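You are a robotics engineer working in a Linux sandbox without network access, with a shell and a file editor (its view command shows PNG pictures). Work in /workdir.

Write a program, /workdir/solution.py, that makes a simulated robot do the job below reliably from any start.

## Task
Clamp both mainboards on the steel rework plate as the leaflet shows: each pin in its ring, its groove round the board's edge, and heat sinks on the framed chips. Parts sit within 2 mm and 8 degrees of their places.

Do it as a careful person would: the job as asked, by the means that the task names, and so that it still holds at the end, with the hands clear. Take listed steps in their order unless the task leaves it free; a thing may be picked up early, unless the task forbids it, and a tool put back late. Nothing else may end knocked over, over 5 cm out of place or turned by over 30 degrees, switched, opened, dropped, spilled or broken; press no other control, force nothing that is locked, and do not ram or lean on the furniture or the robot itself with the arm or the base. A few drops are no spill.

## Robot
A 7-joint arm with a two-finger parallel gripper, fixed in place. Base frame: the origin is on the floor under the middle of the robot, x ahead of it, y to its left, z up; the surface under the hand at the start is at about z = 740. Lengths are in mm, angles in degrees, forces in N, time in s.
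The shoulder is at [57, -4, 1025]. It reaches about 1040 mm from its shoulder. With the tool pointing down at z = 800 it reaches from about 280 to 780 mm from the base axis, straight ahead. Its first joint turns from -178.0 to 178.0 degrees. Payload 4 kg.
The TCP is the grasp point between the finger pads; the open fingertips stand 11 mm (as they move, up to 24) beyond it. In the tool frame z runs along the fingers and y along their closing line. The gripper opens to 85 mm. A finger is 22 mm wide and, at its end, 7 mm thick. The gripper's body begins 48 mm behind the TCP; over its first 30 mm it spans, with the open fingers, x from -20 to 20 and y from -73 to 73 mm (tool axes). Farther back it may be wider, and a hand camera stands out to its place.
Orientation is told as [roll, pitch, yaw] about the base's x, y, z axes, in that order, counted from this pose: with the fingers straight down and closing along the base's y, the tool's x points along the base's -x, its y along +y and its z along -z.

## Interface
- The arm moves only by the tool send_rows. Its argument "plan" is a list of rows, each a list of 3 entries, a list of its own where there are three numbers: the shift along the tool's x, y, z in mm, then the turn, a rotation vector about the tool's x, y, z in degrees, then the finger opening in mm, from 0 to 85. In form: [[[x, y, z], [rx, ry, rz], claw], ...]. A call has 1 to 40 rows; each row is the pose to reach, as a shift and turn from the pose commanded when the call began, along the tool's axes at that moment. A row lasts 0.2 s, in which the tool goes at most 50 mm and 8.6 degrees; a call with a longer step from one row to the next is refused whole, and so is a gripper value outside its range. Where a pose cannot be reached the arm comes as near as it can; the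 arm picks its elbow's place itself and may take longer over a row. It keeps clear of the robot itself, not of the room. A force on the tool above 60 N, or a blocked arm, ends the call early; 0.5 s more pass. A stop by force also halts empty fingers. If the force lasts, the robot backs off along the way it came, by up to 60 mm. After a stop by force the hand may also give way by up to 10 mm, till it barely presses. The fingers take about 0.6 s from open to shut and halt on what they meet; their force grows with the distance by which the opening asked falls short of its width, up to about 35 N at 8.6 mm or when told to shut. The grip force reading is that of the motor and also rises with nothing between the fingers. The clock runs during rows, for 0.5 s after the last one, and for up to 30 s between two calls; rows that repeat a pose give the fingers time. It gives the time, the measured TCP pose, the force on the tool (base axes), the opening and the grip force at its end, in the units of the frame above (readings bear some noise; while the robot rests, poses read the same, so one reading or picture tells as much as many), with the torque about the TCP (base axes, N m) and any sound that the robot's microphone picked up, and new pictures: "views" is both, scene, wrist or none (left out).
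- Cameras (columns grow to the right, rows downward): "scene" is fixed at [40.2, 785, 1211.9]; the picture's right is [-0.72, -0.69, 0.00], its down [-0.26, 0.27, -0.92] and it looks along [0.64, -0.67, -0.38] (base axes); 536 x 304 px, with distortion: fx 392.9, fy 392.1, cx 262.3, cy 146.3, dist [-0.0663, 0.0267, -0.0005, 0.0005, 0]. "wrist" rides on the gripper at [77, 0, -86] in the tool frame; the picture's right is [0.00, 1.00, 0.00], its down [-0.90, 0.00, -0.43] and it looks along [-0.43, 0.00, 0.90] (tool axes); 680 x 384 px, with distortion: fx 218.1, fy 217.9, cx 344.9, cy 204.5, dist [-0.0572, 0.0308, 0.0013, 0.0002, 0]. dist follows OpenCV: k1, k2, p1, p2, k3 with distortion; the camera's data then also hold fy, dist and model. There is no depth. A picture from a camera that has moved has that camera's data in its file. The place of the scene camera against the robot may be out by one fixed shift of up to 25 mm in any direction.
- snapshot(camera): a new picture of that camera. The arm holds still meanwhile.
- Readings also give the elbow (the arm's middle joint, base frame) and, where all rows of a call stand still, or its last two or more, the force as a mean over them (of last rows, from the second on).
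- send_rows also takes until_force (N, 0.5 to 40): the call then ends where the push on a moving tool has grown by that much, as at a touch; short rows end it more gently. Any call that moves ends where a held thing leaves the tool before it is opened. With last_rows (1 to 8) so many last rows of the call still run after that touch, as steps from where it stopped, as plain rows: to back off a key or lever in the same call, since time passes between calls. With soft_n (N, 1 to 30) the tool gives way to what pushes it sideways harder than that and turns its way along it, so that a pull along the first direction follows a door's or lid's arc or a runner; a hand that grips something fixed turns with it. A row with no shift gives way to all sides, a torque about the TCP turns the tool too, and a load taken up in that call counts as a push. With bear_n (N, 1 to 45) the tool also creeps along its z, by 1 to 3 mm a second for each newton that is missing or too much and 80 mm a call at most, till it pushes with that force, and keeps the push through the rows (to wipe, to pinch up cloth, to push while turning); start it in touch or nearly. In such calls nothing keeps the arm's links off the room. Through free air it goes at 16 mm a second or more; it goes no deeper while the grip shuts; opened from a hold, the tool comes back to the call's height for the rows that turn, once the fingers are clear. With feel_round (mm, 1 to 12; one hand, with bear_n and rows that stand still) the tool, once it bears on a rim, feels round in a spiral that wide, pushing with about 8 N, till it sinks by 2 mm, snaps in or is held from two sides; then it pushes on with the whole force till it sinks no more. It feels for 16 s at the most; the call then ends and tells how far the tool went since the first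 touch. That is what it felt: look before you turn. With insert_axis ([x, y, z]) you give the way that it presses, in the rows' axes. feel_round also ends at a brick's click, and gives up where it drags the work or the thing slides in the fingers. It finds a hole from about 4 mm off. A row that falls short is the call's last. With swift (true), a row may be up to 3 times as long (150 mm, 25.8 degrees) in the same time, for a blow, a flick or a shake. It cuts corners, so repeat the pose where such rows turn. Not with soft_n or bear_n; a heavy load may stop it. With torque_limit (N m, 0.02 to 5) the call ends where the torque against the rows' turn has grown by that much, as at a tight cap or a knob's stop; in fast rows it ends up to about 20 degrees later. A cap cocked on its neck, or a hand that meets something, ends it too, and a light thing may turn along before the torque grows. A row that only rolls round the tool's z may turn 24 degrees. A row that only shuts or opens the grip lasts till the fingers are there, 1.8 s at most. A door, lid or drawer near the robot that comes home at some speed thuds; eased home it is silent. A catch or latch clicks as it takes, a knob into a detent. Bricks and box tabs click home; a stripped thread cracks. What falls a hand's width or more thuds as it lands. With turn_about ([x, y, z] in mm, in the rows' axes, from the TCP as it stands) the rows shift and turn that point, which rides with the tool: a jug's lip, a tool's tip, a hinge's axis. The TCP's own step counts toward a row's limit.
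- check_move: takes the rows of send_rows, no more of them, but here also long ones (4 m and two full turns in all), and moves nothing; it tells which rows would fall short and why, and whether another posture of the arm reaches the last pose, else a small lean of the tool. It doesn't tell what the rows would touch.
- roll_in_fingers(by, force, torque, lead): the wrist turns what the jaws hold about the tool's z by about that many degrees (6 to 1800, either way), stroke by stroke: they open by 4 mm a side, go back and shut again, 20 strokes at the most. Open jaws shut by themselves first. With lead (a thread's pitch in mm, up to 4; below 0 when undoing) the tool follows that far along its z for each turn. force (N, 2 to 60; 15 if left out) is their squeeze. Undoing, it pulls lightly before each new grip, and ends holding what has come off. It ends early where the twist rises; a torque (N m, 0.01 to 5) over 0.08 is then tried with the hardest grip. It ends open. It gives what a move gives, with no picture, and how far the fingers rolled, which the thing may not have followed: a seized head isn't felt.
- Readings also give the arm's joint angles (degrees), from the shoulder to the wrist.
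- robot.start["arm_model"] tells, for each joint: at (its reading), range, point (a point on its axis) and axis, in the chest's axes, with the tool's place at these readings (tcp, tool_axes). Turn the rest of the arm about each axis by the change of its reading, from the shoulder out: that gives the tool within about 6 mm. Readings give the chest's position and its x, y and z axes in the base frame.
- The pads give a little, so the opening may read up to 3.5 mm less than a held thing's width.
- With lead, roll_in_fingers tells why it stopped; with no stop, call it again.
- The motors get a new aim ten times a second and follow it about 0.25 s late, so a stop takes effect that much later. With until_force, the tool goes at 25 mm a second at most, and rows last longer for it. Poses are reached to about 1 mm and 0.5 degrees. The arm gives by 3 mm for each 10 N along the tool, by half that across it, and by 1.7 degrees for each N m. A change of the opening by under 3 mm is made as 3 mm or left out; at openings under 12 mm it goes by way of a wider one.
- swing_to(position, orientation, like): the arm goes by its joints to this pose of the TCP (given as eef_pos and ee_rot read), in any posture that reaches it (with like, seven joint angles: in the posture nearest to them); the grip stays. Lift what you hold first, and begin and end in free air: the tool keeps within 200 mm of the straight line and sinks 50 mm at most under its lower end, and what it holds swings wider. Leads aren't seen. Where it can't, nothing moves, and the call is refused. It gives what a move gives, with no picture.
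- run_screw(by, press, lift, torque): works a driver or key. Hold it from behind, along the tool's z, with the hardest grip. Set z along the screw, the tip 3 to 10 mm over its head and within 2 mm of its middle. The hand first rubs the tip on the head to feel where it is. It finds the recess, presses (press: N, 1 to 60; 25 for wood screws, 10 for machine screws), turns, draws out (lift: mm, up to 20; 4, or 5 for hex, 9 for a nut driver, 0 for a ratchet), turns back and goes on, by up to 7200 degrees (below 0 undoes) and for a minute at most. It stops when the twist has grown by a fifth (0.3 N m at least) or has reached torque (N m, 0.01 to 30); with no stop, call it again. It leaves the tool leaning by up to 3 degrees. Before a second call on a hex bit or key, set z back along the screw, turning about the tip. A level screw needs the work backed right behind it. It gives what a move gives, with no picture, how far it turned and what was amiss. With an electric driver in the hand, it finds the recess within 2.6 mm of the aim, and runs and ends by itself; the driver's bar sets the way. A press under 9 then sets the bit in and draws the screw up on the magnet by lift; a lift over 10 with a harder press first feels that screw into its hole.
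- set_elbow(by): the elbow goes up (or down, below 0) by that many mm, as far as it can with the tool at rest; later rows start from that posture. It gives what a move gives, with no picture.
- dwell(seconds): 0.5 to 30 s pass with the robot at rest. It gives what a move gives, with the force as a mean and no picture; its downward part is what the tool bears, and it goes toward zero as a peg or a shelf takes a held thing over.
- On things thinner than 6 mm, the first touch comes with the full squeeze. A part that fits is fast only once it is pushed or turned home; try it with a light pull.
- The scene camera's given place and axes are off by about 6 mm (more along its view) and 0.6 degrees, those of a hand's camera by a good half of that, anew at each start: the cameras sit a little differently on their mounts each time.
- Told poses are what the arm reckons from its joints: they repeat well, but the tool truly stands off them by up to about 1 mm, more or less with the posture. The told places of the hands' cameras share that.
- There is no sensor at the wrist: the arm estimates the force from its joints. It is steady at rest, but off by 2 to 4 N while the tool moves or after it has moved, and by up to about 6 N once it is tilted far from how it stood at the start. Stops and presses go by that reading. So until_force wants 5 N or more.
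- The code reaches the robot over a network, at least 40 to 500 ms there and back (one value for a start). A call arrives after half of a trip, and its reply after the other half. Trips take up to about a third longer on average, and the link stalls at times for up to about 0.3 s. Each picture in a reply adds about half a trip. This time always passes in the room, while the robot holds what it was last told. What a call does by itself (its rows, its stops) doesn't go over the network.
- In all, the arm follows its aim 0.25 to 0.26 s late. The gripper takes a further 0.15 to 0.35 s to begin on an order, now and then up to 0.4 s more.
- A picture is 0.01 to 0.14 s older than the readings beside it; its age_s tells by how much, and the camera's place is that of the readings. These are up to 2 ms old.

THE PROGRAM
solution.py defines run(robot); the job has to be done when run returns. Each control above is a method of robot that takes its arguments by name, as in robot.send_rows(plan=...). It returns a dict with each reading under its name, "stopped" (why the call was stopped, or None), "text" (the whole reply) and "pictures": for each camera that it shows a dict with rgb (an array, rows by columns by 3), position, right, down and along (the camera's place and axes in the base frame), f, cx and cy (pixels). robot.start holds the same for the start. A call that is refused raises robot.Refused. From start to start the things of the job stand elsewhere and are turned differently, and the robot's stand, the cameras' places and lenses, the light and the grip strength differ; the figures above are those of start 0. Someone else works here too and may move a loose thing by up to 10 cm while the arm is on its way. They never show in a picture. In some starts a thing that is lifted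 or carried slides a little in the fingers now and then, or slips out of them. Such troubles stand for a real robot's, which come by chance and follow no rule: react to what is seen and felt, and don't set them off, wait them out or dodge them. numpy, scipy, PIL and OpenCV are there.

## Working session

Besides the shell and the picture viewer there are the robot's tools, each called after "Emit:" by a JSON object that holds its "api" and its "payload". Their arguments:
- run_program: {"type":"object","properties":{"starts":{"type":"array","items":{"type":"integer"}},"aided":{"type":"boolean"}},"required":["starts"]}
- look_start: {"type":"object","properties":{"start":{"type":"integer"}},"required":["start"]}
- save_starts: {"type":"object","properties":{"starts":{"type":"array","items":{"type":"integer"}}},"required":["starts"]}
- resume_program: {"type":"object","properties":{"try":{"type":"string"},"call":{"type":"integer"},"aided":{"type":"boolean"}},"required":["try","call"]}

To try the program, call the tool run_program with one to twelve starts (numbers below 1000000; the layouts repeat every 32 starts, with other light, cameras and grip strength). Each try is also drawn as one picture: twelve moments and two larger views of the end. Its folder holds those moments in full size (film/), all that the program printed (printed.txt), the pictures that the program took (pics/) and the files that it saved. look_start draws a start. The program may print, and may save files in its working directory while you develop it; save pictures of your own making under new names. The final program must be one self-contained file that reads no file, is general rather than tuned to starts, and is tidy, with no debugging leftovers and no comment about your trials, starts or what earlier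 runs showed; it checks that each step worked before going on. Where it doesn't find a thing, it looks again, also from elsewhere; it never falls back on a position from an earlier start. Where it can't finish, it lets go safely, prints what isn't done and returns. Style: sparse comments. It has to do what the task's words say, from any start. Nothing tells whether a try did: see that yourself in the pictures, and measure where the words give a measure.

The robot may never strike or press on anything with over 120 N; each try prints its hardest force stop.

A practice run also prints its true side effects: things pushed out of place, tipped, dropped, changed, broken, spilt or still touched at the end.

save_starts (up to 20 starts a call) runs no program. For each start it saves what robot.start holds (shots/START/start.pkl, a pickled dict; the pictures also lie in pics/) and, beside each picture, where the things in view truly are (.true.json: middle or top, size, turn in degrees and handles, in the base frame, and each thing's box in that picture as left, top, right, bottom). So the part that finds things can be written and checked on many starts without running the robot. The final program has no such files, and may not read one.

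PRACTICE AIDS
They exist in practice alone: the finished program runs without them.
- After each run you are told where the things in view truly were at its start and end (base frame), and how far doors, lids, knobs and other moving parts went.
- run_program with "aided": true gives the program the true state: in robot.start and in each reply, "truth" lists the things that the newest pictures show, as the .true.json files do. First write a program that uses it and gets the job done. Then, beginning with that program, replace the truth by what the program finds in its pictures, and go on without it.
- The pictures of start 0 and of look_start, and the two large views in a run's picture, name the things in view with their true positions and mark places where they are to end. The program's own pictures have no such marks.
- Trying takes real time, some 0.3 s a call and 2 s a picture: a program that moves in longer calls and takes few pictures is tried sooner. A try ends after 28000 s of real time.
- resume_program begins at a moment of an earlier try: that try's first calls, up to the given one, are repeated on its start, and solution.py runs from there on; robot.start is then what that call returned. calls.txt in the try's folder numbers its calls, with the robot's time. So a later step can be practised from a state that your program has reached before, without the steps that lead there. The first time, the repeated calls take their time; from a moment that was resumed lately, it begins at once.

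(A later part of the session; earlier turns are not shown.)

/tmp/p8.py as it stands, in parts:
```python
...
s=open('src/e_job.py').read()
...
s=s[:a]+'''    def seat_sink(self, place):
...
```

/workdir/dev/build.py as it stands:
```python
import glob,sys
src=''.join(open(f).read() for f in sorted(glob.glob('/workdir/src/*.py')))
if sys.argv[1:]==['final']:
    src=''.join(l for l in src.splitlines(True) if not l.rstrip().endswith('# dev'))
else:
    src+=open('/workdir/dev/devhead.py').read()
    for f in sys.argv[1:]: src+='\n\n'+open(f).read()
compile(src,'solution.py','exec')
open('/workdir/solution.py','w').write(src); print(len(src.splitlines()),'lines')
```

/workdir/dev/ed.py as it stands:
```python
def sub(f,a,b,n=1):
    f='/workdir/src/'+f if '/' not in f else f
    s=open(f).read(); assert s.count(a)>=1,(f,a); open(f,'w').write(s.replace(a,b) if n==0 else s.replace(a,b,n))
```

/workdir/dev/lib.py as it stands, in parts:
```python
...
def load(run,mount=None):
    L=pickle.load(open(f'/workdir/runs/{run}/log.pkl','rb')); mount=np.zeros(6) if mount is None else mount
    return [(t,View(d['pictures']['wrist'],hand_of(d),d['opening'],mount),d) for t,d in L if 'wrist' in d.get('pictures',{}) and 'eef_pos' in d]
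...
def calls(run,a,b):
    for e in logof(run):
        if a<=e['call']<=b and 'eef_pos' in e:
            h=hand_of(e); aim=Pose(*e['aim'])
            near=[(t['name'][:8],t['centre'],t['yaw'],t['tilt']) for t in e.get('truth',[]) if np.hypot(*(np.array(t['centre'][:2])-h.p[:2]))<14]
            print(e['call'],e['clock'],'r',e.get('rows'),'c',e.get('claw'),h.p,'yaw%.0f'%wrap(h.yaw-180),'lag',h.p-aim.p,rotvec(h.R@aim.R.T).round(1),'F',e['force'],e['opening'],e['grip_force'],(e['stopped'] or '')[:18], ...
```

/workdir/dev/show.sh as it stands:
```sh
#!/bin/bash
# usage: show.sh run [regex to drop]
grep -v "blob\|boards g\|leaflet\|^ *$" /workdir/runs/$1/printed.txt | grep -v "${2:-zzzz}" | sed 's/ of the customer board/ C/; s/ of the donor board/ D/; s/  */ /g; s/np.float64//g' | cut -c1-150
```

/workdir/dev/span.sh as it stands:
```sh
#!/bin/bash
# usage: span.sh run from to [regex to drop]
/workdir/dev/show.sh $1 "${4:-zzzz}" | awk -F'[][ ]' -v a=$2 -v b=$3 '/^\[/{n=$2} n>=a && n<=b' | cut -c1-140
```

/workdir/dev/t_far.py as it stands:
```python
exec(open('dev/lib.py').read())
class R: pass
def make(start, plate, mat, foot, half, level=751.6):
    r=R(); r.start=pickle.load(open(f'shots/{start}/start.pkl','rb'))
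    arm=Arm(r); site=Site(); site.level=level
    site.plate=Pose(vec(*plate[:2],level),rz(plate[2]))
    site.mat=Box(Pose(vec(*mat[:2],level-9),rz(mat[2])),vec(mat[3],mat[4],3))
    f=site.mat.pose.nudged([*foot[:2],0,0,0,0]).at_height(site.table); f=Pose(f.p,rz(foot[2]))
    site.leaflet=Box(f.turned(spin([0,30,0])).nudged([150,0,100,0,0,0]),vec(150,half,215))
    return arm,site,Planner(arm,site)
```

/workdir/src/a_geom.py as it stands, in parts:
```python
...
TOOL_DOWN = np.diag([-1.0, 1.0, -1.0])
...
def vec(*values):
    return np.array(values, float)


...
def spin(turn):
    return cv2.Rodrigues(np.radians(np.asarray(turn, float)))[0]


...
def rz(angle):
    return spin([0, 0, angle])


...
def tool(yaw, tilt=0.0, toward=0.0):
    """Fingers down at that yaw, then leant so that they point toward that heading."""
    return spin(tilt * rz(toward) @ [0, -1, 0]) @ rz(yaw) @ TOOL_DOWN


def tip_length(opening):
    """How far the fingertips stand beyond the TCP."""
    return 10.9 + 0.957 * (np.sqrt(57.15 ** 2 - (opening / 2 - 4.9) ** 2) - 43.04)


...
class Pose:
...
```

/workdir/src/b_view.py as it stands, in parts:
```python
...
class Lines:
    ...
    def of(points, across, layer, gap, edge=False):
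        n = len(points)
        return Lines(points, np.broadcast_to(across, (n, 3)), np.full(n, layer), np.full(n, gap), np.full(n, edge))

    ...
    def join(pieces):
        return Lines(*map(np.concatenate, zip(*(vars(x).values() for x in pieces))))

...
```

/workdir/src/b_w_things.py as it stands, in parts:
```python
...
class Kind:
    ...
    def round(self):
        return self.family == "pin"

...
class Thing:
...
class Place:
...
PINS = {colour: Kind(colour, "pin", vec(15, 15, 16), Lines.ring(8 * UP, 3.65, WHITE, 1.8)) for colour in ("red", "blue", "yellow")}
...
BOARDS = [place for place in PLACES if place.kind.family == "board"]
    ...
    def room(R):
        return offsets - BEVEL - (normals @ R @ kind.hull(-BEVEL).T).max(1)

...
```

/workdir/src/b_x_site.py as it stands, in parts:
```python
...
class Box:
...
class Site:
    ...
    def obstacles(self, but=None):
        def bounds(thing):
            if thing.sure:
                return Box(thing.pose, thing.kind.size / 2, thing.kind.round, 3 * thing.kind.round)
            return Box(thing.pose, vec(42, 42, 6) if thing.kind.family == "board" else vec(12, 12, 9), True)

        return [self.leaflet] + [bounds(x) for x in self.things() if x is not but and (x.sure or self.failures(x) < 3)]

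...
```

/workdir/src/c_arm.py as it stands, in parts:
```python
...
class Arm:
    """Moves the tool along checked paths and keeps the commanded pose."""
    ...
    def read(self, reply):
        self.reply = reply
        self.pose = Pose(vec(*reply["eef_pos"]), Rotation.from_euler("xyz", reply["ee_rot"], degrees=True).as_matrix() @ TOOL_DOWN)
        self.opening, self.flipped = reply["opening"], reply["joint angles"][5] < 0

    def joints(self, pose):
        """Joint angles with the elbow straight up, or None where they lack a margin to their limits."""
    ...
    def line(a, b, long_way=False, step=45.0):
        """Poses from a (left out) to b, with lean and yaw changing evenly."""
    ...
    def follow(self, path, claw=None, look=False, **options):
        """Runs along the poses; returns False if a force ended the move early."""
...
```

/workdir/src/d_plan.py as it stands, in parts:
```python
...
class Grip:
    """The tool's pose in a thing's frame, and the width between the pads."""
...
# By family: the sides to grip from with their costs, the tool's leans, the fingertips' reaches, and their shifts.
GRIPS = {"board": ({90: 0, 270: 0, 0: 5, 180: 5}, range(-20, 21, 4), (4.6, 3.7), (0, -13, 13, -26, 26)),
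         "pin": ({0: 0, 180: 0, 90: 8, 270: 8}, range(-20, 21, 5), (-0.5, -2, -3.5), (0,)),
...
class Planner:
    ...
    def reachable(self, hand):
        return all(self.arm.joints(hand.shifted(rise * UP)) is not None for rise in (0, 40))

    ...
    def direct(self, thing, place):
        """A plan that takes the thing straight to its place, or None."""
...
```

```bash
cd /workdir && cat > /tmp/t.py <<'E'
exec(open('dev/t_far.py').read())
arm,site,pl=make(0,(588.45,156.69,-2.3),(590,214.5,0,148.5,337.5),(173.5,-3.74,0.25),219.5)
site.placed[BOARDS[0]]=BOARDS[0].pose
site.stands.append(Box(Pose(vec(664.4,384.4,site.level-2),rz(-90)),vec(14,24,4)))
th=Thing(BOARDS[1].kind,Pose(vec(664.5,479.5,755.28),rz(-90)),True)
site.loose=[th,Thing(PINS['red'],Pose(vec(739,186,753.6),np.eye(3)),False),Thing(PINS['red'],Pose(vec(714,284,753.6),np.eye(3)),False)]
print(pl.direct(th,BOARDS[1]))
kind=th.kind; boxes=site.obstacles(th); end=site.plate@BOARDS[1].pose
print(arm.shoulder,arm.upper,arm.fore,arm.hand)
for side in (90,270,0,180):
  for lean in range(-32,33,4):
    for shift in (0,):
        grip=Grip.of(kind,rz(side)@spin([0,lean,0])@TOOL_DOWN,4.6,shift*rz(side)[:,0])
        a,b=th.pose@grip.tool,end@grip.tool
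        def q(h):
            w=h.p-arm.hand*h.R[:,2]-arm.shoulder; d=np.linalg.norm(w)
            bend=np.degrees(np.arccos(np.clip((d*d-arm.upper**2-arm.fore**2)/(2*arm.upper*arm.fore),-1,1)))
            j=arm.joints(h)
            return "bend %.0f"%bend, None if j is None else j[4:].round()
        print(side,lean,pl.reachable(a),q(a),np.round(pl.room(a,grip.width,boxes,(12,8,5,3)),1),'|',pl.reachable(b),q(b),np.round(pl.room(b,grip.width,boxes,(8,5,3,2)),1))
E
python3 /tmp/t.py
```

```text
None
[  60.     0.  1024.8] 420.884687295701 314.4379907072299 309.50093699373514
90 -32 True ('bend 58', array([ 37.,  41., 107.])) [12.  86.6  1. ] | True ('bend 78', array([-41.,  53., -63.])) [ 8.  38.3 -3. ]
90 -28 True ('bend 53', array([ 29.,  45., 115.])) [12.  86.3  1.4] | True ('bend 77', array([-37.,  52., -68.])) [ 8.  40.2 -2.6]
90 -24 True ('bend 48', array([ 22.,  50., 122.])) [12.  85.9  1.8] | True ('bend 77', array([-32.,  51., -74.])) [ 8.  42.2 -2.2]
90 -20 True ('bend 42', array([ 17.,  56., 128.])) [12.  85.6  2.3] | True ('bend 76', array([-26.,  50., -79.])) [ 8.  43.8 -1.7]
90 -16 True ('bend 34', array([ 12.,  63., 133.])) [12.  85.4  2.8] | True ('bend 75', array([-21.,  50., -85.])) [ 8.  44.8 -1.2]
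90 -12 True ('bend 23', array([  8.,  72., 136.])) [12.  85.1  3.3] | True ('bend 74', array([-15.,  50., -91.])) [ 8.  45.7 -0.7]
90 -8 False ('bend 0', None) [12.  84.7  3.9] | True ('bend 73', array([-10.,  51., -97.])) [ 8.  46.6 -0.1]
90 -4 False ('bend 0', None) [12.  84.4  4.5] | True ('bend 71', array([  -5.,   53., -102.])) [ 8.  46.5  0.5]
90 0 False ('bend 0', None) [12.  84.1  5.1] | True ('bend 70', array([  -0.,   55., -107.])) [ 8.  45.   1.1]
90 4 False ('bend 0', None) [12.  83.8  4.5] | True ('bend 68', array([   4.,   57., -112.])) [ 8.  43.6  0.5]
90 8 False ('bend 0', None) [12.  83.5  3.9] | True ('bend 65', array([   9.,   60., -116.])) [ 8.  42.1 -0.1]
90 12 False ('bend 0', None) [12.  82.4  3.3] | True ('bend 63', array([  12.,   63., -119.])) [ 8.  40.7 -0.7]
90 16 False ('bend 0', None) [12.  75.4  2.8] | True ('bend 60', array([  16.,   67., -122.])) [ 8.  39.2 -1.2]
90 20 False ('bend 0', None) [12.  68.6  2.3] | True ('bend 57', array([  19.,   71., -125.])) [ 8.  37.8 -1.7]
90 24 False ('bend 0', None) [12.  62.   1.8] | True ('bend 54', array([  22.,   74., -127.])) [ 8.  36.  -2.2]
90 28 False ('bend 0', None) [12.  44.5  1.4] | True ('bend 51', array([  25.,   78., -128.])) [ 8.  33.8 -2.6]
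90 32 False ('bend 0', None) [12. 24.  1.] | True ('bend 47', array([  27.,   83., -129.])) [ 8.  31.6 -3. ]
270 -32 False ('bend 0', None) [12. 15.  1.] | True ('bend 47', array([27., 83., 51.])) [ 8.  26.6 -3. ]
270 -28 False ('bend 0', None) [12.  15.   1.4] | True ('bend 51', array([25., 78., 52.])) [ 8.  32.5 -2.6]
270 -24 False ('bend 0', None) [12.  15.   1.8] | True ('bend 54', array([22., 74., 53.])) [ 8.  36.  -2.2]
270 -20 False ('bend 0', None) [12.  15.5  2.3] | True ('bend 57', array([19., 71., 55.])) [ 8.  37.8 -1.7]
270 -16 False ('bend 0', None) [12.  19.1  2.8] | True ('bend 60', array([16., 67., 58.])) [ 8.  39.2 -1.2]
270 -12 False ('bend 0', None) [12.  25.4  3.3] | True ('bend 63', array([12., 63., 61.])) [ 8.  40.7 -0.7]
270 -8 False ('bend 0', None) [12.  33.5  3.9] | True ('bend 65', array([ 9., 60., 64.])) [ 8.  42.1 -0.1]
270 -4 False ('bend 0', None) [12.  42.3  4.5] | True ('bend 68', array([ 4., 57., 68.])) [ 8.  43.6  0.5]
270 0 False ('bend 0', None) [12.  50.2  5.1] | True ('bend 70', array([-0., 55., 73.])) [ 8.  45.   1.1]
270 4 False ('bend 0', None) [12.  58.6  4.5] | True ('bend 71', array([-5., 53., 78.])) [ 8.  46.5  0.5]
270 8 False ('bend 0', None) [12.  67.2  3.9] | True ('bend 73', array([-10.,  51.,  83.])) [ 8.  46.6 -0.1]
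270 12 True ('bend 23', array([  8.,  72., -44.])) [12.  76.1  3.3] | True ('bend 74', array([-15.,  50.,  89.])) [ 8.  45.7 -0.7]
270 16 True ('bend 34', array([ 12.,  63., -47.])) [12.  85.1  2.8] | True ('bend 75', array([-21.,  50.,  95.])) [ 8.  44.8 -1.2]
270 20 True ('bend 42', array([ 17.,  56., -52.])) [12.  85.6  2.3] | True ('bend 76', array([-26.,  50., 101.])) [ 8.  43.8 -1.7]
270 24 True ('bend 48', array([ 22.,  50., -58.])) [12.  85.9  1.8] | True ('bend 77', array([-32.,  51., 106.])) [ 8.  42.2 -2.2]
270 28 True ('bend 53', array([ 29.,  45., -65.])) [12.  86.3  1.4] | True ('bend 77', array([-37.,  52., 112.])) [ 8.  40.2 -2.6]
270 32 True ('bend 58', array([ 37.,  41., -73.])) [12.  86.6  1. ] | True ('bend 78', array([-41.,  53., 117.])) [ 8.  38.3 -3. ]
0 -32 False ('bend 0', None) [12.  67.5  1. ] | False ('bend 107', None) [ 8.  11.2 -3. ]
0 -28 False ('bend 0', None) [12.  67.1  1.4] | False ('bend 104', None) [ 8.  20.2 -2.6]
0 -24 False ('bend 0', None) [12.  66.7  1.8] | True ('bend 100', array([ 38.,  14., 122.])) [ 8.  29.1 -2.2]
0 -20 False ('bend 0', None) [12.  66.4  2.3] | True ('bend 95', array([ 21.,  20., 140.])) [ 8.  37.8 -1.7]
0 -16 False ('bend 0', None) [12.  66.   2.8] | True ('bend 91', array([ 12.,  26., 150.])) [ 8.  46.2 -1.2]
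0 -12 False ('bend 0', None) [12.  65.7  3.3] | True ('bend 86', array([  7.,  33., 155.])) [ 8.  54.4 -0.7]
0 -8 False ('bend 0', None) [12.  63.8  3.9] | False ('bend 81', None) [ 8.  62.3 -0.1]
0 -4 False ('bend 0', None) [12.  61.6  4.5] | False ('bend 76', None) [ 8.  69.9  0.5]
0 0 False ('bend 0', None) [12.  59.4  5.1] | False ('bend 70', None) [ 8.  70.9  1.1]
0 4 False ('bend 0', None) [12.  57.3  4.5] | False ('bend 64', None) [ 8.  68.2  0.5]
0 8 False ('bend 0', None) [12.  55.3  3.9] | False ('bend 57', None) [ 8.  64.7 -0.1]
0 12 False ('bend 9', None) [12.  53.3  3.3] | False ('bend 49', None) [ 8.  61.2 -0.7]
0 16 True ('bend 23', array([-14.,  72.,  61.])) [12.  51.3  2.8] | False ('bend 41', None) [ 8.  57.7 -1.2]
0 20 True ('bend 31', array([-19.,  65.,  65.])) [12.  49.4  2.3] | False ('bend 30', None) [ 8.  54.2 -1.7]
0 24 True ('bend 37', array([-24.,  60.,  70.])) [12.  47.6  1.8] | False ('bend 14', None) [ 8.  50.7 -2.2]
0 28 True ('bend 42', array([-30.,  57.,  76.])) [12.  45.7  1.4] | False ('bend 0', None) [ 8.  47.3 -2.6]
0 32 True ('bend 46', array([-36.,  54.,  82.])) [12. 44.  1.] | False ('bend 0', None) [ 8.  30.9 -3. ]
180 -32 True ('bend 46', array([-36.,  54., -98.])) [12. 44.  1.] | False ('bend 0', None) [  8. -10.  -3.]
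180 -28 True ('bend 42', array([ -30.,   57., -104.])) [12.  45.7  1.4] | False ('bend 0', None) [ 8.  -2.2 -2.6]
180 -24 True ('bend 37', array([ -24.,   60., -110.])) [12.  47.6  1.8] | False ('bend 14', None) [ 8.   6.1 -2.2]
180 -20 True ('bend 31', array([ -19.,   65., -115.])) [12.  49.4  2.3] | True ('bend 30', array([ -5.,  95., -14.])) [ 8.  14.9 -1.7]
180 -16 True ('bend 23', array([ -14.,   72., -119.])) [12.  51.3  2.8] | True ('bend 41', array([ -4.,  85., -14.])) [ 8.  24.1 -1.2]
180 -12 False ('bend 9', None) [12.  53.3  3.3] | True ('bend 49', array([ -3.,  77., -14.])) [ 8.  33.7 -0.7]
180 -8 False ('bend 0', None) [12.  55.3  3.9] | True ('bend 57', array([ -2.,  69., -15.])) [ 8.  43.6 -0.1]
180 -4 False ('bend 0', None) [12.  57.3  4.5] | True ('bend 64', array([ -1.,  62., -16.])) [ 8.  53.2  0.5]
180 0 False ('bend 0', None) [12.  59.4  5.1] | True ('bend 70', array([ -0.,  54., -17.])) [ 8.  61.7  1.1]
180 4 False ('bend 0', None) [12.  61.6  4.5] | True ('bend 76', array([  2.,  47., -19.])) [ 8.  70.4  0.5]
180 8 False ('bend 0', None) [12.  63.8  3.9] | True ('bend 81', array([  4.,  40., -21.])) [ 8.  70.6 -0.1]
180 12 False ('bend 0', None) [12.  65.7  3.3] | True ('bend 86', array([  7.,  33., -25.])) [ 8.  68.  -0.7]
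180 16 False ('bend 0', None) [12.  66.   2.8] | True ('bend 91', array([ 12.,  26., -30.])) [ 8.  64.4 -1.2]
180 20 False ('bend 0', None) [12.  66.4  2.3] | True ('bend 95', array([ 21.,  20., -40.])) [ 8.  60.9 -1.7]
180 24 False ('bend 0', None) [12.  66.7  1.8] | True ('bend 100', array([ 38.,  14., -58.])) [ 8.  57.4 -2.2]
180 28 False ('bend 0', None) [12.  67.1  1.4] | False ('bend 104', None) [ 8.  51.3 -2.6]
180 32 False ('bend 0', None) [12.  67.5  1. ] | False ('bend 107', None) [ 8.  45.2 -3. ]
```

```bash
cd /workdir && python3 - <<'E'
exec(open('dev/ed.py').read())
sub('d_plan.py','range(-20, 21, 4), (4.6, 3.7), (0, -13, 13, -26, 26))','range(-24, 25, 4), (4.6, 3.7, 2.8, 1.9, 1), (0, -13, 13, -26, 26))')
E
cat > /tmp/t.py <<'E'
exec(open('dev/t_far.py').read())
for bx,by in ((665,480),(715,430),(715,480),(665,530),(765,380),(765,100),(665,-480)):
  out=[]
  for yaw in (-2,45,90,135,180,225,270,315):
    arm,site,pl=make(0,(bx-76,by-323 if by>0 else by+323,yaw),(bx-75,by-265 if by>0 else by+265,0,148.5,337.5),(173.5,-3.74,0.25),219.5)
    th=Thing(BOARDS[1].kind,Pose(vec(bx,by,755.28),rz(-90)),True)
    site.loose=[th]
    t=time.time(); p=pl.direct(th,BOARDS[1])
    out.append(None if p is None else "%.0f/%.1f/%.0f"%(180-p.grip.tool.tilt,(p.grip.tool.p@p.grip.tool.R[:,2])+tip_length(p.grip.width),p.grip.width))
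  print(bx,by,out,"%.1f"%(time.time()-t))
E
python3 /tmp/t.py; dev/span.sh 037_start78 128 182 "plate moved \[ *-*0\.[0-9]* *-*0\.\|held share" | cut -c1-130 | head -70
```

```text
665 480 ['16/1.9/46', '16/1.9/46', '16/1.9/46', '16/1.9/46', '16/1.9/46', '16/1.9/46', '16/1.9/46', '16/1.9/46'] 1.0
715 430 ['16/1.9/46', '16/1.9/46', '16/1.9/46', '16/1.9/46', '16/1.9/46', '16/1.9/46', '16/1.9/46', '16/1.9/46'] 1.0
715 480 ['24/1.0/46', '24/1.0/46', None, '24/1.0/46', '24/1.0/46', '24/1.0/46', '20/-3.4/46', '24/1.0/46'] 1.1
665 530 ['24/1.0/46', '24/1.0/46', '24/1.0/46', '24/1.0/46', '24/1.0/46', '24/1.0/46', '24/-4.3/70', '24/1.0/46'] 1.2
765 380 ['20/1.0/46', None, None, '20/1.0/46', '20/1.0/46', '20/1.0/46', '20/1.0/46', '20/1.0/46'] 0.9
765 100 ['4/3.7/70', '0/4.6/70', '0/4.6/70', '0/4.6/70', '0/4.6/70', '0/4.6/70', '0/4.6/70', '0/4.6/46'] 0.7
665 -480 ['16/1.9/46', '16/1.9/46', '16/1.9/70', '16/1.9/46', '16/1.9/46', '16/1.9/46', '16/1.9/46', '16/1.9/46'] 1.1
[129 380] gauge in hand [-1.22 0.37 0. ] error [ 9.2 0.94 27.03] [ 0. 0. -0.23]
[132 389] feel -0.37 -0.37 [-0.3, 0.2, 3.2]
[132 389] plate moved [-1.04 -0.3 0.04] [-0.06 0.05 0.54] share [0.75]
[132 389] gauge in hand [-0.06 0.05 -0.06] error [ 8.28 -1. -0. ] [ 0. 0. -0.77]
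[134 393] gauge in hand [ 0.29 0.16 -0.13] error [ 0.26 0.26 -0. ] [ 0. 0. -0.29]
[139 407] audit customer board [-1.23 -0.49 -0.25] [ 0.05 -0.02 -0.31] share 0.85
[139 407] audit yellow pin C [ 0.44 -0.21 -0.19] [0. 0. 0.] share 1.00
[139 407] audit blue pin C [-1.33 0.66 -0.1 ] [-0. 0. 0.] share 1.00
[139 407] audit blue pin C [ 1.27 0.07 -0.28] [0. 0. 0.] share 1.00
[139 407] audit red pin C [ 0.15 0.82 -0.18] [-0. 0. 0.] share 1.00
[141 411] audit customer board [-1.25 -0.49 -0.33] [-0.02 -0.04 -0.22] share 0.81
[141 411] audit yellow pin C [ 0.41 -0.24 -0.22] [ 0. 0. -0.] share 0.99
[141 411] audit blue pin C [-1.34 0.59 -0.15] [-0. 0. -0.] share 1.00
[141 411] audit blue pin C [ 1.32 0.11 -0.36] [-0. 0. 0.] share 0.99
[141 411] audit red pin C [ 0.15 0.89 -0.26] [-0. 0. 0.] share 0.96
[141 411] AMISS blue pin C
[141 411] == blue pin C blue 15.0 [685.97 20.12 759.97] True
[141 411] plan [ 2.17 0. 24.75] yaw 4 3 5
[144 420] gripped 14.8 19.8 [ 0.9 0.82 -3.01]
[147 426] gauge in hand [-1.13 0.55 -0.1 ] error [ 8.82 2.18 26.61] [ 0. 0.1 -0.19]
[150 433] feel -1.99 -3.09 [-1.0, 0.2, 3.1]
[150 433] gauge in hand [ 2.04 0.22 -2.59] error [5.56 0.02 0. ] [ 0.1 0.1 -0.23]
[152 439] gauge in hand [-0.22 -0.2 0.21] error [ 0.97 -0.28 0. ] [-0. -0. -0.21]
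[156 452] audit customer board [-2.39 0.05 1.58] [-3.3 1.13 0.84] share 0.90
[156 452] audit yellow pin C [ 0.56 -0.21 0.06] [0. 0. 0.] share 1.00
[156 452] audit blue pin C [ 1.09 -0.13 0.06] [-0. -0. -0.] share 1.00
[156 452] audit blue pin C [ 3.85 -1.84 0.48] [0. 0. 0.] share 0.92
[156 452] audit red pin C [2.87 0.92 0.02] [0. 0. 0.] share 1.00
[158 457] audit customer board [-2.45 0.12 1.46] [-3.5 1.13 0.91] share 0.80
[158 457] audit yellow pin C [ 0.52 -0.18 0. ] [ 0. 0. -0.] share 1.00
[158 457] audit blue pin C [ 1.04 -0.12 -0.01] [-0. -0. -0.] share 1.00
[158 457] audit blue pin C [ 4.04 -1.83 0.34] [0. 0. 0.] share 0.89
[158 457] audit red pin C [ 2.93 0.97 -0.04] [0. 0. 0.] share 0.98
[158 457] AMISS customer board
[158 457] AMISS blue pin C
[158 457] AMISS red pin C
[158 457] == blue pin C blue 15.0 [743.81 6.39 760.21] True
[158 457] plan [-0. 0. 26.35] yaw -86 12 8
[161 463] gripped 15.1 19.3 [-0.41 -0.02 -0.04]
[164 471] gauge in hand [ 0.01 0.33 -0. ] error [ 7.29 -1.2 28.2 ] [ 0.1 0.1 -0.16]
[167 479] feel 0.40 0.30 [-0.5, -1.5, 2.9]
[167 479] plate moved [ 1.91 0.21 -1.2 ] [-0.04 -0.05 -0.52] share [0.68]
[167 479] gauge in hand [-0.67 0.08 1.82] error [ 9.66 0.84 -0. ] [0.2 0. 0.86]
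[169 483] plate moved [-2.21 -0.11 0.68] [-0.05 0.13 0.2 ] share [0.54]
[169 483] gauge in hand [ 0.39 0.33 -1.05] error [ 1.08 -0.74 0. ] [0.2 0. 0.06]
[170 486] gauge in hand [ 0.11 -0.04 -0.46] error [ 1.49 -0.26 0. ] [ 0.1 -0. -0.08]
[171 490] plate moved [ 2.03 0.33 -0.78] [-0.05 -0.06 -0.24] share [0.43 0.43]
[171 490] gauge in hand [-0.99 0.29 1.29] error [1.45 0.7 0. ] [0.1 0. 0.26]
[172 495] gauge in hand [-0.65 -0.02 0.84] error [ 1.01 0.56 -0. ] [0.1 0. 0.25]
[176 506] plate moved [-1.11 -0.18 0.01] [0.09 0.15 0.59] share [0.83]
[177 508] audit customer board [-0.35 -0.27 -0.16] [ 0.19 -0.16 -0.02] share 0.92
[177 508] audit yellow pin C [ 2.01 -1.14 -0.06] [0. 0. 0.] share 1.00
[177 508] audit blue pin C [ 2.4 -4.62 -0.31] [ 0. -0. -0.] share 0.25
[177 508] audit blue pin C [ 0.66 2.34 -0.24] [-0. 0. -0.] share 0.98
[179 513] audit customer board [-0.3 -0.31 -0.14] [0.2 0.01 0.03] share 0.91
[179 513] audit yellow pin C [ 2.01 -1.16 -0.06] [0. 0. 0.] share 1.00
[179 513] audit blue pin C [ 1.29 -0.9 -0.02] [ 0. -0. -0.] share 0.17
[179 513] audit blue pin C [ 0.61 2.37 -0.21] [-0. 0. -0.] share 0.99
[179 513] AMISS yellow pin C
[179 513] AMISS blue pin C
[179 513] AMISS blue pin C
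[179 513] == yellow pin C yellow 15.0 [684.44 -8.27 759.92] True
[179 513] plan [-0. -0. 26.35] yaw -86 12 8
[182 520] gripped 14.8 19.2 [0.01 0.24 0.17]
```

```bash
cd /workdir && dev/span.sh 037_start78 84 130 "plate moved \[ *-*0\.[0-4][0-9]* *-*0\.[0-4]\|held share\|blob\|upright\|in sight" | cut -c1-130 | head -60;  python3 - <<'E'
exec(open('dev/lib.py').read())
calls('037_start78',141,156)
E
```

```text
[86 264] feel -0.08 -0.08 [-1.6, 0.1, 3.3]
[86 264] gauge in hand [-0.05 0.03 -0.06] error [7.51 0.72 0. ] [ 0.1 -0.1 -0.25]
[88 268] gauge in hand [ 0.18 -0.02 -0.12] error [ 1.01 0.11 -0. ] [ 0.1 -0.1 -0.2]
[89 270] gauge in hand [-0.05 0. 0.02] error [1.22 0.12 0. ] [ 0.1 -0.1 -0.24]
[90 273] plate moved [-1.47 0.28 0.42] [0.01 0.06 0.05] share [0.83]
[90 273] gauge in hand [-0.28 -0.08 0.22] error [ 1.36 0.13 -0. ] [ 0.2 -0.1 -0.28]
[91 275] plate moved [ 0.99 -0.27 0.36] [-0.14 -0.06 -0.08] share [0.72]
[91 275] gauge in hand [ 0.51 0.01 -0.03] error [-0.48 0.63 -0. ] [ 0.1 -0.1 -0.21]
[94 283] plate moved [ 0.98 -0.08 -0.23] [0.04 0.1 0.14] share [0.96]
[95 285] audit customer board [-0.84 -0.2 0.01] [ 0. -0.12 -0.3 ] share 0.90
[95 285] audit yellow pin C [ 0.85 -0.17 -0.01] [ 0. 0. -0.] share 1.00
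[95 285] audit blue pin C [-0.96 0.71 0.07] [0. 0. 0.] share 1.00
[95 285] == blue pin C blue 15.0 [455.08 19.92 747.88] False
[97 291] == blue pin C blue 15.0 [452.01 19.93 747.88] True
[97 291] plan [-0. 0. 24.85] yaw 0 12 8
Looking again: no blue pin is where one was seen.
[106 319] plate moved [-0.37 -0.67 -0.16] [ 0.04 0.09 -0.04] share [0.69]
[106 319] == blue pin C blue 15.0 [ 603.22 -289.05 753.88] False
[108 326] == blue pin C blue 15.0 [ 602.6 -289.4 753.88] True
[108 326] plan [-0. 0. 24.85] yaw -15 12 8
[111 333] gripped 14.8 19.0 [-0.1 -0.38 -0.08]
[113 338] plate moved [0.05 0.53 0.15] [-0. -0.01 0.06] share [0.85]
[113 338] gauge in hand [-0.08 0.87 -0. ] error [ 7.91 0.16 28.16] [ 0.1 -0.1 -0.07]
[116 346] feel -0.14 -0.14 [-0.7, 0.9, 4.2]
[116 346] gauge in hand [-0.04 -0.21 -0.14] error [ 8.47 -0.31 0. ] [ 0.1 -0.1 -0.15]
[118 350] gauge in hand [-0.2 0.02 0.12] error [ 0.52 -0.31 -0. ] [ 0.1 -0.1 -0.03]
[122 360] audit customer board [-0.81 -0.2 -0.09] [ 0.44 -0.12 -0.49] share 0.93
[122 360] audit yellow pin C [ 0.9 -0.17 -0.05] [-0. 0. -0.] share 1.00
[122 360] audit blue pin C [-0.99 0.69 0.06] [0. 0. 0.] share 1.00
[122 360] audit blue pin C [ 0.86 -0.08 -0.11] [ 0. 0. -0.] share 1.00
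[122 360] == red pin C red 15.0 [ 752.96 -125.44 753.88] False
[124 366] == red pin C red 15.0 [ 752.78 -126.15 753.88] True
[124 366] plan [ 0. 0. 24.85] yaw -60 12 8
[127 373] gripped 14.8 19.7 [ 0.07 0.37 -0.28]
[129 380] gauge in hand [-1.22 0.37 0. ] error [ 9.2 0.94 27.03] [ 0. 0. -0.23]
141 411.3 r 4 c 85.0 [730.7  24.9 807.5] yaw94 lag [-0.12  0.26 -0.38] [-0.   0.   0.3] F [0.3, 0.5, 0.2] 85.1 0.1  []
142 415.9 r 15 c 18.0 [684.   20.5 804.9] yaw-176 lag [ 0.19  0.53 -0.02] [-0.1 -0.1 -0.1] F [0.7, 1.1, 1.1] 17.6 0.1  []
143 418.6 r 7 c 18.0 [683.6  20.  784.5] yaw-176 lag [-0.21  0.03 -0.22] [-0.1 -0.  -0.1] F [-0.4, 0.2, 0.9] 17.6 0.1  
144 420.2 r 2 c 10.0 [684.5  19.2 787.8] yaw-176 lag [ 0.69 -0.77  3.08] [ 0.  -0.3 -0.1] F [-1.5, 0.3, 6.4] 14.8 19.8  
145 422.1 r 4 c 10.0 [675.6  19.2 785.1] yaw-176 lag [-0.43 -0.09 -0.39] [ 0.  -0.  -0.1] F [-1.3, 0.7, 0.9] 14.8 20.0  
146 424.3 r 6 c 10.0 [675.7  19.1 815.1] yaw-176 lag [-0.23 -0.17 -0.62] [ 0.  -0.  -0.1] F [0.1, 0.6, 0.2] 14.8 19.2  
147 425.9 r 3 c 10.0 [675.7  19.2 814.8] yaw-176 lag [ 0.47 -0.79 -0.91] [ 0.  -0.1 -0.1] F [0.3, 0.5, 0.3] 14.8 19.9  []
148 428.5 r 6 c 10.0 [676.1  21.9 794. ] yaw-176 lag [-0.32  0.46 -0.19] [-0.   0.  -0.2] F [-1.2, 0.4, 0.8] 14.8 19.8  
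149 431.8 r 14 c 10.0 [676.5  22.  786.2] yaw-176 lag [0.08 0.56 2.01] [ 0.  -0.1 -0.2] F [-1.0, 0.8, 0.6] 14.8 19.5 stopped in row 12: 
150 433.4 r 3 c 10.0 [676.8  21.9 785.1] yaw-176 lag [0.38 0.46 1.1 ] [-0.1 -0.1 -0.2] F [-1.0, 0.2, 3.1] 14.8 19.9  []
151 437.0 r 1 c 10.0 [676.   21.5 785.3] yaw-176 lag [-0.42  0.06  0.1 ] [ 0.  -0.1 -0.2] F [0.0, 0.1, 0.7] 14.8 19.6  
152 439.4 r 7 c 10.0 [681.4  22.4 785.3] yaw-176 lag [-0.49  0.18  0.1 ] [ 0.   0.  -0.2] F [-2.3, 0.3, 0.3] 14.8 19.3  []
153 443.9 r 2 c 20.0 [681.6  22.4 785.4] yaw-176 lag [-0.29  0.18  0.2 ] [ 0.   0.  -0.2] F [-0.6, 0.7, -0.4] 19.9 0.1  
154 445.7 r 4 c 20.0 [682.2  22.5 804.4] yaw-176 lag [ 0.38  0.23 -0.35] [ 0.   0.  -0.2] F [-0.3, -0.1, -0.9] 19.9 0.0  
155 449.7 r 15 c 85.0 [634.2  36.7 807.7] yaw94 lag [ 0.11 -0.41 -0.18] [-0.   0.3  0.2] F [-0.6, 0.3, 1.0] 85.1 0.0  []
156 452.4 r 5 c 85.0 [764.2  46.8 807.8] yaw94 lag [ 0.63  0.36 -0.08] [-0.   0.3  0. ] F [0.4, -0.6, 0.3] 85.1 0.0  []
```

```bash
cd /workdir && cat > dev/hist.py <<'E'
import re,sys,glob
# per run: change of each pin's audited offset by what was placed
for d in sorted(glob.glob('/workdir/runs/%s*'%sys.argv[1])):
    last={}; cur=None; out=[]; seen={}
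    for l in open(d+'/printed.txt'):
        m=re.match(r'\[(\d+) \d+\] == (.*?) (red|blue|yellow|copper|grey|green) ',l)
        if m: cur=m.group(2)
        m=re.match(r'\[(\d+) \d+\]\s+audit (.*?) \[(.*?)\]',l)
        if m:
            c=int(m.group(1)); n=m.group(2); k=seen[(c,n)]=seen.get((c,n),0)+1
            v=[float(x) for x in m.group(3).split()]
            key=(n,k)
            sh=lambda s:s.replace(' of the customer board',' C').replace(' of the donor board',' D').replace(' heat sink','')
            if key in last and cur!=n and ((v[0]-last[key][0])**2+(v[1]-last[key][1])**2)**.5>0.6:
                out.append("%d %s#%d (%.1f %.1f)>(%.1f %.1f) by %s"%(c,sh(n),k,*last[key][:2],*v[:2],sh(cur)))
            last[key]=v
    print(d.split('/')[-1],'; '.join(out[:int(sys.argv[2]) if len(sys.argv)>2 else 5]))
E
python3 dev/hist.py 037 5;  python3 dev/hist.py 036 4
```

```text
037_start64 
037_start66 179 donor board#1 (0.3 0.2)>(0.1 -0.4) by red pin D; 213 customer board#1 (-0.2 0.2)>(-0.3 -0.4) by large C; 213 red pin C#2 (0.5 -0.5)>(3.7 -0.5) by large C; 230 customer board#1 (-0.3 -0.4)>(-0.8 -0.1) by red pin C; 230 large C#1 (-0.1 0.1)>(-0.7 -0.3) by red pin C
037_start74 185 customer board#1 (-0.1 -0.5)>(-0.2 0.4) by red pin C; 272 red pin C#2 (0.1 -0.1)>(2.7 0.2) by large C; 290 large C#1 (0.3 -0.0)>(-0.6 -0.5) by red pin C; 307 large C#1 (-0.6 -0.5)>(-0.1 0.4) by small C; 354 donor board#1 (0.1 0.1)>(0.8 0.5) by large D
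037_start76 217 customer board#1 (-0.3 0.2)>(-0.3 -0.5) by large C; 217 red pin C#2 (0.3 -0.5)>(1.1 -0.4) by large C; 235 customer board#1 (-0.3 -0.5)>(-0.8 -0.1) by small C; 235 large C#1 (0.3 -1.2)>(-0.1 -0.1) by small C; 252 red pin D#1 (0.6 -0.1)>(1.7 -0.3) by large D
037_start77 176 donor board#1 (0.3 0.1)>(0.3 -0.6) by red pin D; 229 customer board#1 (-0.1 -0.1)>(-0.8 0.2) by small C; 229 large C#1 (-0.3 -0.3)>(-0.8 0.1) by small C; 277 large C#1 (-0.8 0.1)>(-0.2 -0.4) by small D; 277 small C#1 (-1.0 1.1)>(-0.4 0.7) by small D
037_start78 95 customer board#1 (-0.1 -0.5)>(-0.8 -0.2) by blue pin C; 156 customer board#1 (-1.2 -0.5)>(-2.4 0.1) by blue pin C; 156 red pin C#1 (0.1 0.9)>(2.9 0.9) by blue pin C; 177 customer board#1 (-2.5 0.1)>(-0.3 -0.3) by blue pin C; 177 yellow pin C#1 (0.5 -0.2)>(2.0 -1.1) by blue pin C
037_start80 203 donor board#1 (0.4 -0.4)>(0.5 0.4) by red pin D; 253 large C#1 (0.2 -0.4)>(0.1 0.3) by small C; 291 large C#1 (0.1 0.3)>(0.3 -0.4) by small D
037_start82 112 customer board#1 (-0.3 0.3)>(-0.1 -0.3) by red pin C; 195 donor board#1 (0.3 -0.5)>(0.4 0.2) by red pin D
037_start83 99 customer board#1 (-0.9 0.4)>(-0.1 0.3) by blue pin C; 117 customer board#1 (-0.1 0.3)>(-0.1 -0.4) by red pin C; 274 customer board#1 (-0.0 -0.4)>(-1.0 0.0) by small C; 274 blue pin C#1 (0.1 0.2)>(1.2 -0.4) by small C; 274 blue pin C#2 (0.1 -0.6)>(1.7 -1.1) by small C
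037_start84 319 large D#1 (-0.3 0.7)>(-0.3 -0.3) by small D; 323 large D#1 (-0.3 -0.3)>(-0.4 0.4) by small D
037_start85 229 customer board#1 (-0.2 -0.4)>(-0.9 -0.0) by small C; 229 blue pin C#2 (0.2 -0.6)>(1.2 -0.9) by small C; 229 large C#1 (-0.1 -0.4)>(-0.7 0.0) by small C; 231 large C#1 (-0.7 0.0)>(-0.0 -0.4) by small C; 304 donor board#1 (0.2 0.4)>(0.1 -0.4) by small D
037_start86 179 donor board#1 (0.2 0.3)>(0.1 -0.5) by red pin D; 229 customer board#1 (-0.3 -0.4)>(-0.8 0.5) by small C; 229 red pin C#1 (-0.1 -0.4)>(1.3 -0.2) by small C; 229 large C#1 (0.5 -0.6)>(-0.2 0.5) by small C; 289 donor board#1 (0.3 -0.4)>(0.4 0.3) by large D
036_start34 
036_start35 252 customer board#1 (-0.7 -0.6)>(-1.3 0.1) by small C; 252 blue pin C#2 (0.6 0.4)>(1.2 0.3) by small C; 252 large C#1 (0.4 -0.8)>(-0.2 0.4) by small C; 303 large C#1 (-0.2 0.4)>(0.5 -0.5) by small D
036_start36 256 donor board#1 (0.2 -0.3)>(-1.5 -2.0) by red pin D; 256 blue pin D#1 (0.9 0.1)>(7.4 0.8) by red pin D; 256 blue pin D#2 (0.3 -0.5)>(4.9 0.1) by red pin D; 272 donor board#1 (-1.4 -2.0)>(-2.6 -2.4) by blue pin D
036_start37 234 customer board#1 (-0.3 -0.3)>(-0.8 -0.1) by small C; 234 large C#1 (0.6 -0.7)>(-0.2 -0.3) by small C; 296 donor board#1 (0.1 0.6)>(0.1 0.0) by small D; 296 red pin D#2 (0.5 0.7)>(3.3 0.2) by small D
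036_start39 
036_start40 64 customer board#1 (-0.2 0.5)>(-0.7 0.2) by yellow pin C; 243 large C#1 (0.3 -0.4)>(-0.3 -0.4) by small C; 277 large D#1 (-0.1 0.7)>(-0.2 -0.1) by small D
036_start43 131 yellow pin C#1 (1.4 -0.9)>(0.7 -0.8) by red pin C; 149 yellow pin C#1 (1.2 -1.0)>(0.5 -0.7) by red pin C; 283 donor board#1 (-0.1 -0.1)>(0.2 0.5) by large D; 283 red pin D#1 (0.5 0.1)>(3.2 -0.7) by large D
036_start49 191 donor board#1 (0.1 0.1)>(0.1 -0.5) by red pin D; 255 large C#1 (0.3 -0.3)>(-0.1 0.2) by small C; 273 donor board#1 (-0.1 -0.4)>(-0.1 0.4) by large D; 273 red pin D#1 (-0.1 0.3)>(1.2 0.1) by large D
036_start51 
036_start58 
036_start59 265 customer board#1 (-0.3 -0.2)>(-1.1 0.7) by small C; 265 large C#1 (0.6 -0.6)>(-0.7 0.5) by small C; 316 large C#1 (-0.7 0.5)>(0.0 -0.5) by small D; 316 small C#1 (-1.1 0.9)>(-0.4 -0.1) by small D
036_start63 140 yellow pin C#1 (0.9 -0.3)>(1.6 -0.6) by blue pin C; 142 yellow pin C#1 (1.6 -0.6)>(0.8 -0.4) by blue pin C; 310 red pin C#2 (0.3 -0.1)>(0.9 -0.1) by large C; 329 customer board#1 (-0.2 -0.5)>(-0.4 0.3) by small C
```

```bash
cd /workdir && python3 - <<'E'
exec(open('dev/lib.py').read())
calls('037_start66',202,212)
calls('037_start74',260,271)
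E
dev/span.sh 037_start66 202 212 "held share" | cut -c1-130; cat dev/mkres.py; cat dev/x_frame.py | head -30
```

```text
202 458.8 r 6 c 11.0 [606.4 -20.5 810.7] yaw155 lag [0.4  0.01 0.4 ] [-0.  -0.1 -0.2] F [0.6, 1.9, -3.1] 15.8 18.8  
203 462.1 r 13 c 11.0 [631.  173.  812.1] yaw91 lag [-1.09 -0.02 -0.05] [0.1 0.1 0.1] F [0.7, 1.9, -1.2] 15.8 19.0  []
204 464.0 r 5 c 11.0 [636.2 173.2 796.1] yaw91 lag [ 0.12 -0.53 -0.27] [0.1 0.1 0.2] F [1.8, 2.5, -1.3] 15.8 18.4  
205 467.4 r 14 c 11.0 [636.5 173.5 789.9] yaw91 lag [ 0.42 -0.23  3.53] [0.2 0.  0.2] F [-0.6, 2.2, 3.0] 15.8 19.1  
206 468.7 r 3 c 11.0 [636.5 173.5 790. ] yaw91 lag [ 0.42 -0.23  2.3 ] [ 0.1 -0.   0.1] F [0.6, 1.8, 1.5] 15.8 18.2  []
207 469.7 r 1 c 11.0 [636.5 173.5 790. ] yaw91 lag [ 0.   0.  -0.3] [0.1 0.1 0.2] F [1.3, 2.9, -1.6] 15.8 18.9  []
208 471.7 r 6 c 11.0 [633.8 171.3 790.7] yaw91 lag [ 0.31 -0.33  0.4 ] [0.2 0.  0.2] F [0.5, 2.4, -2.2] 15.8 18.6  []
209 472.8 r 1 c 11.0 [633.8 171.3 790.7] yaw91 lag [ 0. -0.  0.] [0.1 0.1 0.2] F [0.5, 2.7, -1.8] 15.8 18.1  
210 474.3 r 2 c 24.0 [633.9 170.9 790.7] yaw91 lag [ 0.1 -0.4  0. ] [0.1 0.1 0.2] F [0.3, 1.7, -2.1] 24.1 0.1  
211 475.6 r 3 c 24.0 [630.9 171.  808.2] yaw91 lag [ 0.06 -0.23  0.28] [0.1 0.1 0.2] F [0.3, 1.8, -1.8] 24.1 0.1  
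212 479.5 r 16 c 85.0 [590.2  94.9 808. ] yaw-180 lag [-0.08  0.3   0.14] [ 0.2 -0.1 -0.1] F [-0.2, 1.3, -1.5] 85.1 0.0  []
260 568.4 r 6 c 11.0 [724.6  69.  810.2] yaw95 lag [-0.2  -0.28 -0.11] [ 0.  -0.1  0. ] F [0.3, 1.3, -0.6] 16.0 21.6  
261 570.5 r 8 c 11.0 [504.   -6.9 813.5] yaw86 lag [-0.28 -0.29  0.85] [ 0.1 -0.  -0.1] F [1.0, 0.7, -1.4] 16.0 21.6  []
262 572.3 r 5 c 11.0 [499.8  -5.9 796.5] yaw86 lag [-0.07  0.24  0.16] [-0.   0.  -0.1] F [-0.8, 1.8, -1.2] 16.0 21.6  
263 575.5 r 14 c 11.0 [500.1  -5.8 790.6] yaw86 lag [0.23 0.34 4.26] [-0.   0.  -0.1] F [-0.2, 1.5, 0.6] 16.0 22.3 stopped in row 13: 
264 576.6 r 3 c 11.0 [500.1  -5.8 790.6] yaw86 lag [0.23 0.34 2.2 ] [-0.   0.  -0.1] F [-1.2, 1.6, 4.5] 16.0 21.8  []
265 577.5 r 1 c 11.0 [500.1  -5.8 790.6] yaw86 lag [ 0.  -0.  -0.3] [-0.   0.  -0.1] F [0.0, 1.5, 0.3] 16.0 22.2  []
266 579.4 r 6 c 11.0 [501.6  -8.3 790.3] yaw86 lag [-0.27  0.2  -0.6 ] [ 0.1 -0.  -0.1] F [0.2, 1.5, 0.1] 16.0 21.8  []
267 580.6 r 3 c 11.0 [502.1  -9.  790.6] yaw86 lag [-0.24  0.14 -0.3 ] [ 0.1 -0.  -0.1] F [0.2, 2.7, -0.1] 16.0 21.7  []
268 582.1 r 2 c 24.0 [502.1  -9.  790.6] yaw86 lag [-0.24  0.14 -0.3 ] [ 0.1 -0.  -0.1] F [0.3, 1.7, 0.1] 23.9 0.1  
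269 583.3 r 3 c 24.0 [505.1  -9.3 808.1] yaw86 lag [-0.15 -0.05  0.16] [ 0.  -0.1  0. ] F [0.1, 1.6, -0.9] 23.9 0.1  
270 588.3 r 22 c 85.0 [567.5 -53.7 807.4] yaw-115 lag [ 0.33  0.2  -0.49] [-0.   0.4  0.3] F [0.4, 0.1, -0.7] 85.3 0.1  
271 589.9 r 5 c 85.0 [575.6 -60.1 808.1] yaw-93 lag [-0.02 -0.12  0.22] [-0.1  0.2  0. ] F [0.9, 0.1, -1.3] 85.3 0.1  []
[203 462] plate moved [-0.09 0.15 0.15] [ 0.04 0.09 -0.01] share [0.93]
[203 462] gauge in hand [0.69 0. 0. ] error [ 0.02 -4.51 24.3 ] [ 9.79 10.06 0.11]
[206 469] feel -0.47 -0.37 [0.6, 1.8, 1.5]
[207 470] plate moved [-0.18 -0.37 0.21] [ 0.03 0.08 -0.02] share [0.87]
[207 470] gauge in hand [ 0.03 -0.07 -0.41] error [-0.18 1.34 2.55] [ 9.78 10.07 0.23]
[207 470] short [1.86 3.01 0. ]
[208 472] plate moved [-0.24 0.24 0.07] [0.05 0.07 0.03] share [0.75]
[208 472] gauge in hand [-0.88 0.14 0.82] error [ 1.24 -1.55 2.75] [ 9.88 10.07 0.19]
[208 472] short [0.44 0.12 0. ]
[212 480] plate moved [ 0.59 -0.03 0.17] [-0.04 0.13 -0.11] share [0.94]
"""usage: mkres.py RUN CALL [extra files] -> builds a solution that goes on from that call with the logged state"""
import sys,pickle,subprocess
run,call=sys.argv[1],int(sys.argv[2])
L=pickle.load(open(f'/workdir/runs/{run}/log.pkl','rb'))
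e=[x for x in L if x['call']==call+1][0]; p=[x for x in L if x['call']==call][0]
state={k:e[k] for k in ('mount','level','plate','placed')}; state['claw']=p.get('claw',85); state['aim']=p['aim']
open('/tmp/res.py','w').write(f'''
def _begin(self):
    e = pickle.loads({pickle.dumps(state)!r})
    STATE["call"] = {call}
    site = self.site
    self.hand.mount[:] = e["mount"]
    self.arm.claw = e["claw"]
    site.level, site.plate = e["level"], Pose(*e["plate"])
    site.placed = {{PLACES[i]: Pose(*x) for i, x in e["placed"].items()}}
    site.mat = Box(Pose(site.plate.p - 9 * UP, np.eye(3)), vec(130, 300, 3))
    site.leaflet = Box(Pose(vec(1200, 0, 800), np.eye(3)), vec(10, 10, 10))
    views = self.survey()
    site.find_mat(views); site.find_leaflet(views); site.track_plate(views); site.find_loose(views)
Job.begin = _begin
''')
subprocess.run(['python3','/workdir/dev/build.py','/tmp/res.py']+sys.argv[3:])
def work(self):
    self.begin()
    site, hand, arm = self.site, self.hand, self.arm
    thing = self.choose(PLACES[0])[0]
    def tr():
        return [(t["centre"], t["yaw"], t["tilt"]) for t in arm.reply["truth"] if "custom" in t["name"]]
    for claw, dz, bear in ((18, -0.3, 0), (17, -0.3, 0), (16, -0.3, 12), (13, -0.3, 25), (8, 0, 5)):
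        self.inspect(thing)
        R = min((rz(s) @ TOOL_DOWN for s in (90, 270)), key=lambda R: self.planner.effort(thing.pose @ Pose(vec(0, 0, 20), R), arm.aim))
        goal = thing.pose @ Pose(vec(-6, 15, -0.57 + dz + tip_length(18.3)), R)
        if claw == 8:
            goal = thing.pose @ Pose(vec(0, 0, 1.7 + tip_length(8)), R)
        hand.go([self.planner.hover(goal, hand_points(18))], 24 if claw > 8 else 8)
        hand.straight(goal, step=4, rest=1, until_force=7)
        note("down", goal.local(arm.pose.p), arm.reply["force"])
        if bear:
            hand.move([arm.aim] * 8, bear_n=bear)
            note("bear", goal.local(arm.pose.p), arm.reply["force"])
            hand.move([arm.aim] * 4, claw, bear_n=bear)
        else:
            hand.set_claw(claw)
        note("shut", claw, goal.local(arm.pose.p), arm.opening, arm.reply["grip_force"], arm.reply["force"])
        a = arm.aim
        hand.straight(a.shifted(vec(-15, 0, 0)), step=3, look=True)
        note("dragged", goal.local(arm.pose.p), arm.opening, arm.reply["grip_force"], arm.reply["force"], tr())
        hand.straight(arm.aim.shifted(10 * UP), step=3, look=True)
        note("up", arm.opening, arm.reply["grip_force"], tr())
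        hand.straight(arm.aim.shifted(-8 * UP), step=3)
        hand.set_claw(26)
        hand.rise()
```

```bash
cd /workdir && cat > dev/mkrep.py <<'E'
"""usage: mkrep.py RUN FROM TO -> solution that replays calls FROM+1..TO as single calls with truth"""
import sys,pickle,subprocess
run,a,b=sys.argv[1],int(sys.argv[2]),int(sys.argv[3])
L=pickle.load(open(f'/workdir/runs/{run}/log.pkl','rb'))
S=[dict(call=e['call'],aim=e['aim'],claw=e.get('claw'),opts=e['opts'],rows=e.get('rows'),eef=e['eef_pos'],stopped=e['stopped']) for e in L if a<=e['call']<=b]
open('/tmp/rep.py','w').write(f'''
def run(robot):
    S = pickle.loads({pickle.dumps(S)!r})
    arm = Arm(robot); arm.claw = S[0]["claw"]; arm.aim = Pose(*S[0]["aim"])
    first = {{}}
    def show(tag):
        out = []
        for t in arm.reply["truth"]:
            if not any(k in t["name"] for k in ("pin", "board", "plate", "sink")): continue
            c = vec(*t["centre"])
            key = min(first, key=lambda k: np.linalg.norm(first[k][0] - c) + 99 * (k[0] != t["name"]), default=None)
            if key is None or key[0] != t["name"] or np.linalg.norm(first[key][0] - c) > 12:
                first[(t["name"], len(first))] = (c, t["tilt"]); continue
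            if np.linalg.norm(first[key][0] - c) > 0.15 or abs(first[key][1] - t["tilt"]) > 0.2:
                out.append("%s%d %s t%.1f" % (t["name"][:5], key[1], (c - first[key][0]).round(1), t["tilt"]))
            first[key] = (c, t["tilt"])
        print(tag, arm.pose.p.round(1), arm.reply["force"], "; ".join(out))
    arm.read(robot.send_rows(plan=[[[0,0,0],[0,0,0],arm.claw]], views="both")); show("start")
    for e in S[1:]:
        goal = Pose(*e["aim"])
        opts = {{k: v for k, v in e["opts"].items() if k != "views"}}
        path = arm.line(arm.aim, goal, step=max(np.linalg.norm(goal.p - arm.aim.p) / e["rows"], 1e-3))
        arm.follow(path, e["claw"], **opts)
        arm.read(dict(arm.reply, truth=robot.send_rows(plan=[[[0,0,0],[0,0,0],arm.claw]], views="both")["truth"])); show(e["call"])
    print(" " * 3000)
''')
subprocess.run(['python3','/workdir/dev/build.py','/tmp/rep.py'])
E
python3 dev/mkrep.py 037_start66 203 212; cat dev/build.py
```

```text
1802 lines
import glob,sys
src=''.join(open(f).read() for f in sorted(glob.glob('/workdir/src/*.py')))
if sys.argv[1:]==['final']:
    src=''.join(l for l in src.splitlines(True) if not l.rstrip().endswith('# dev'))
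else:
    src+=open('/workdir/dev/devhead.py').read()
    for f in sys.argv[1:]: src+='\n\n'+open(f).read()
compile(src,'solution.py','exec')
open('/workdir/solution.py','w').write(src); print(len(src.splitlines()),'lines')
```

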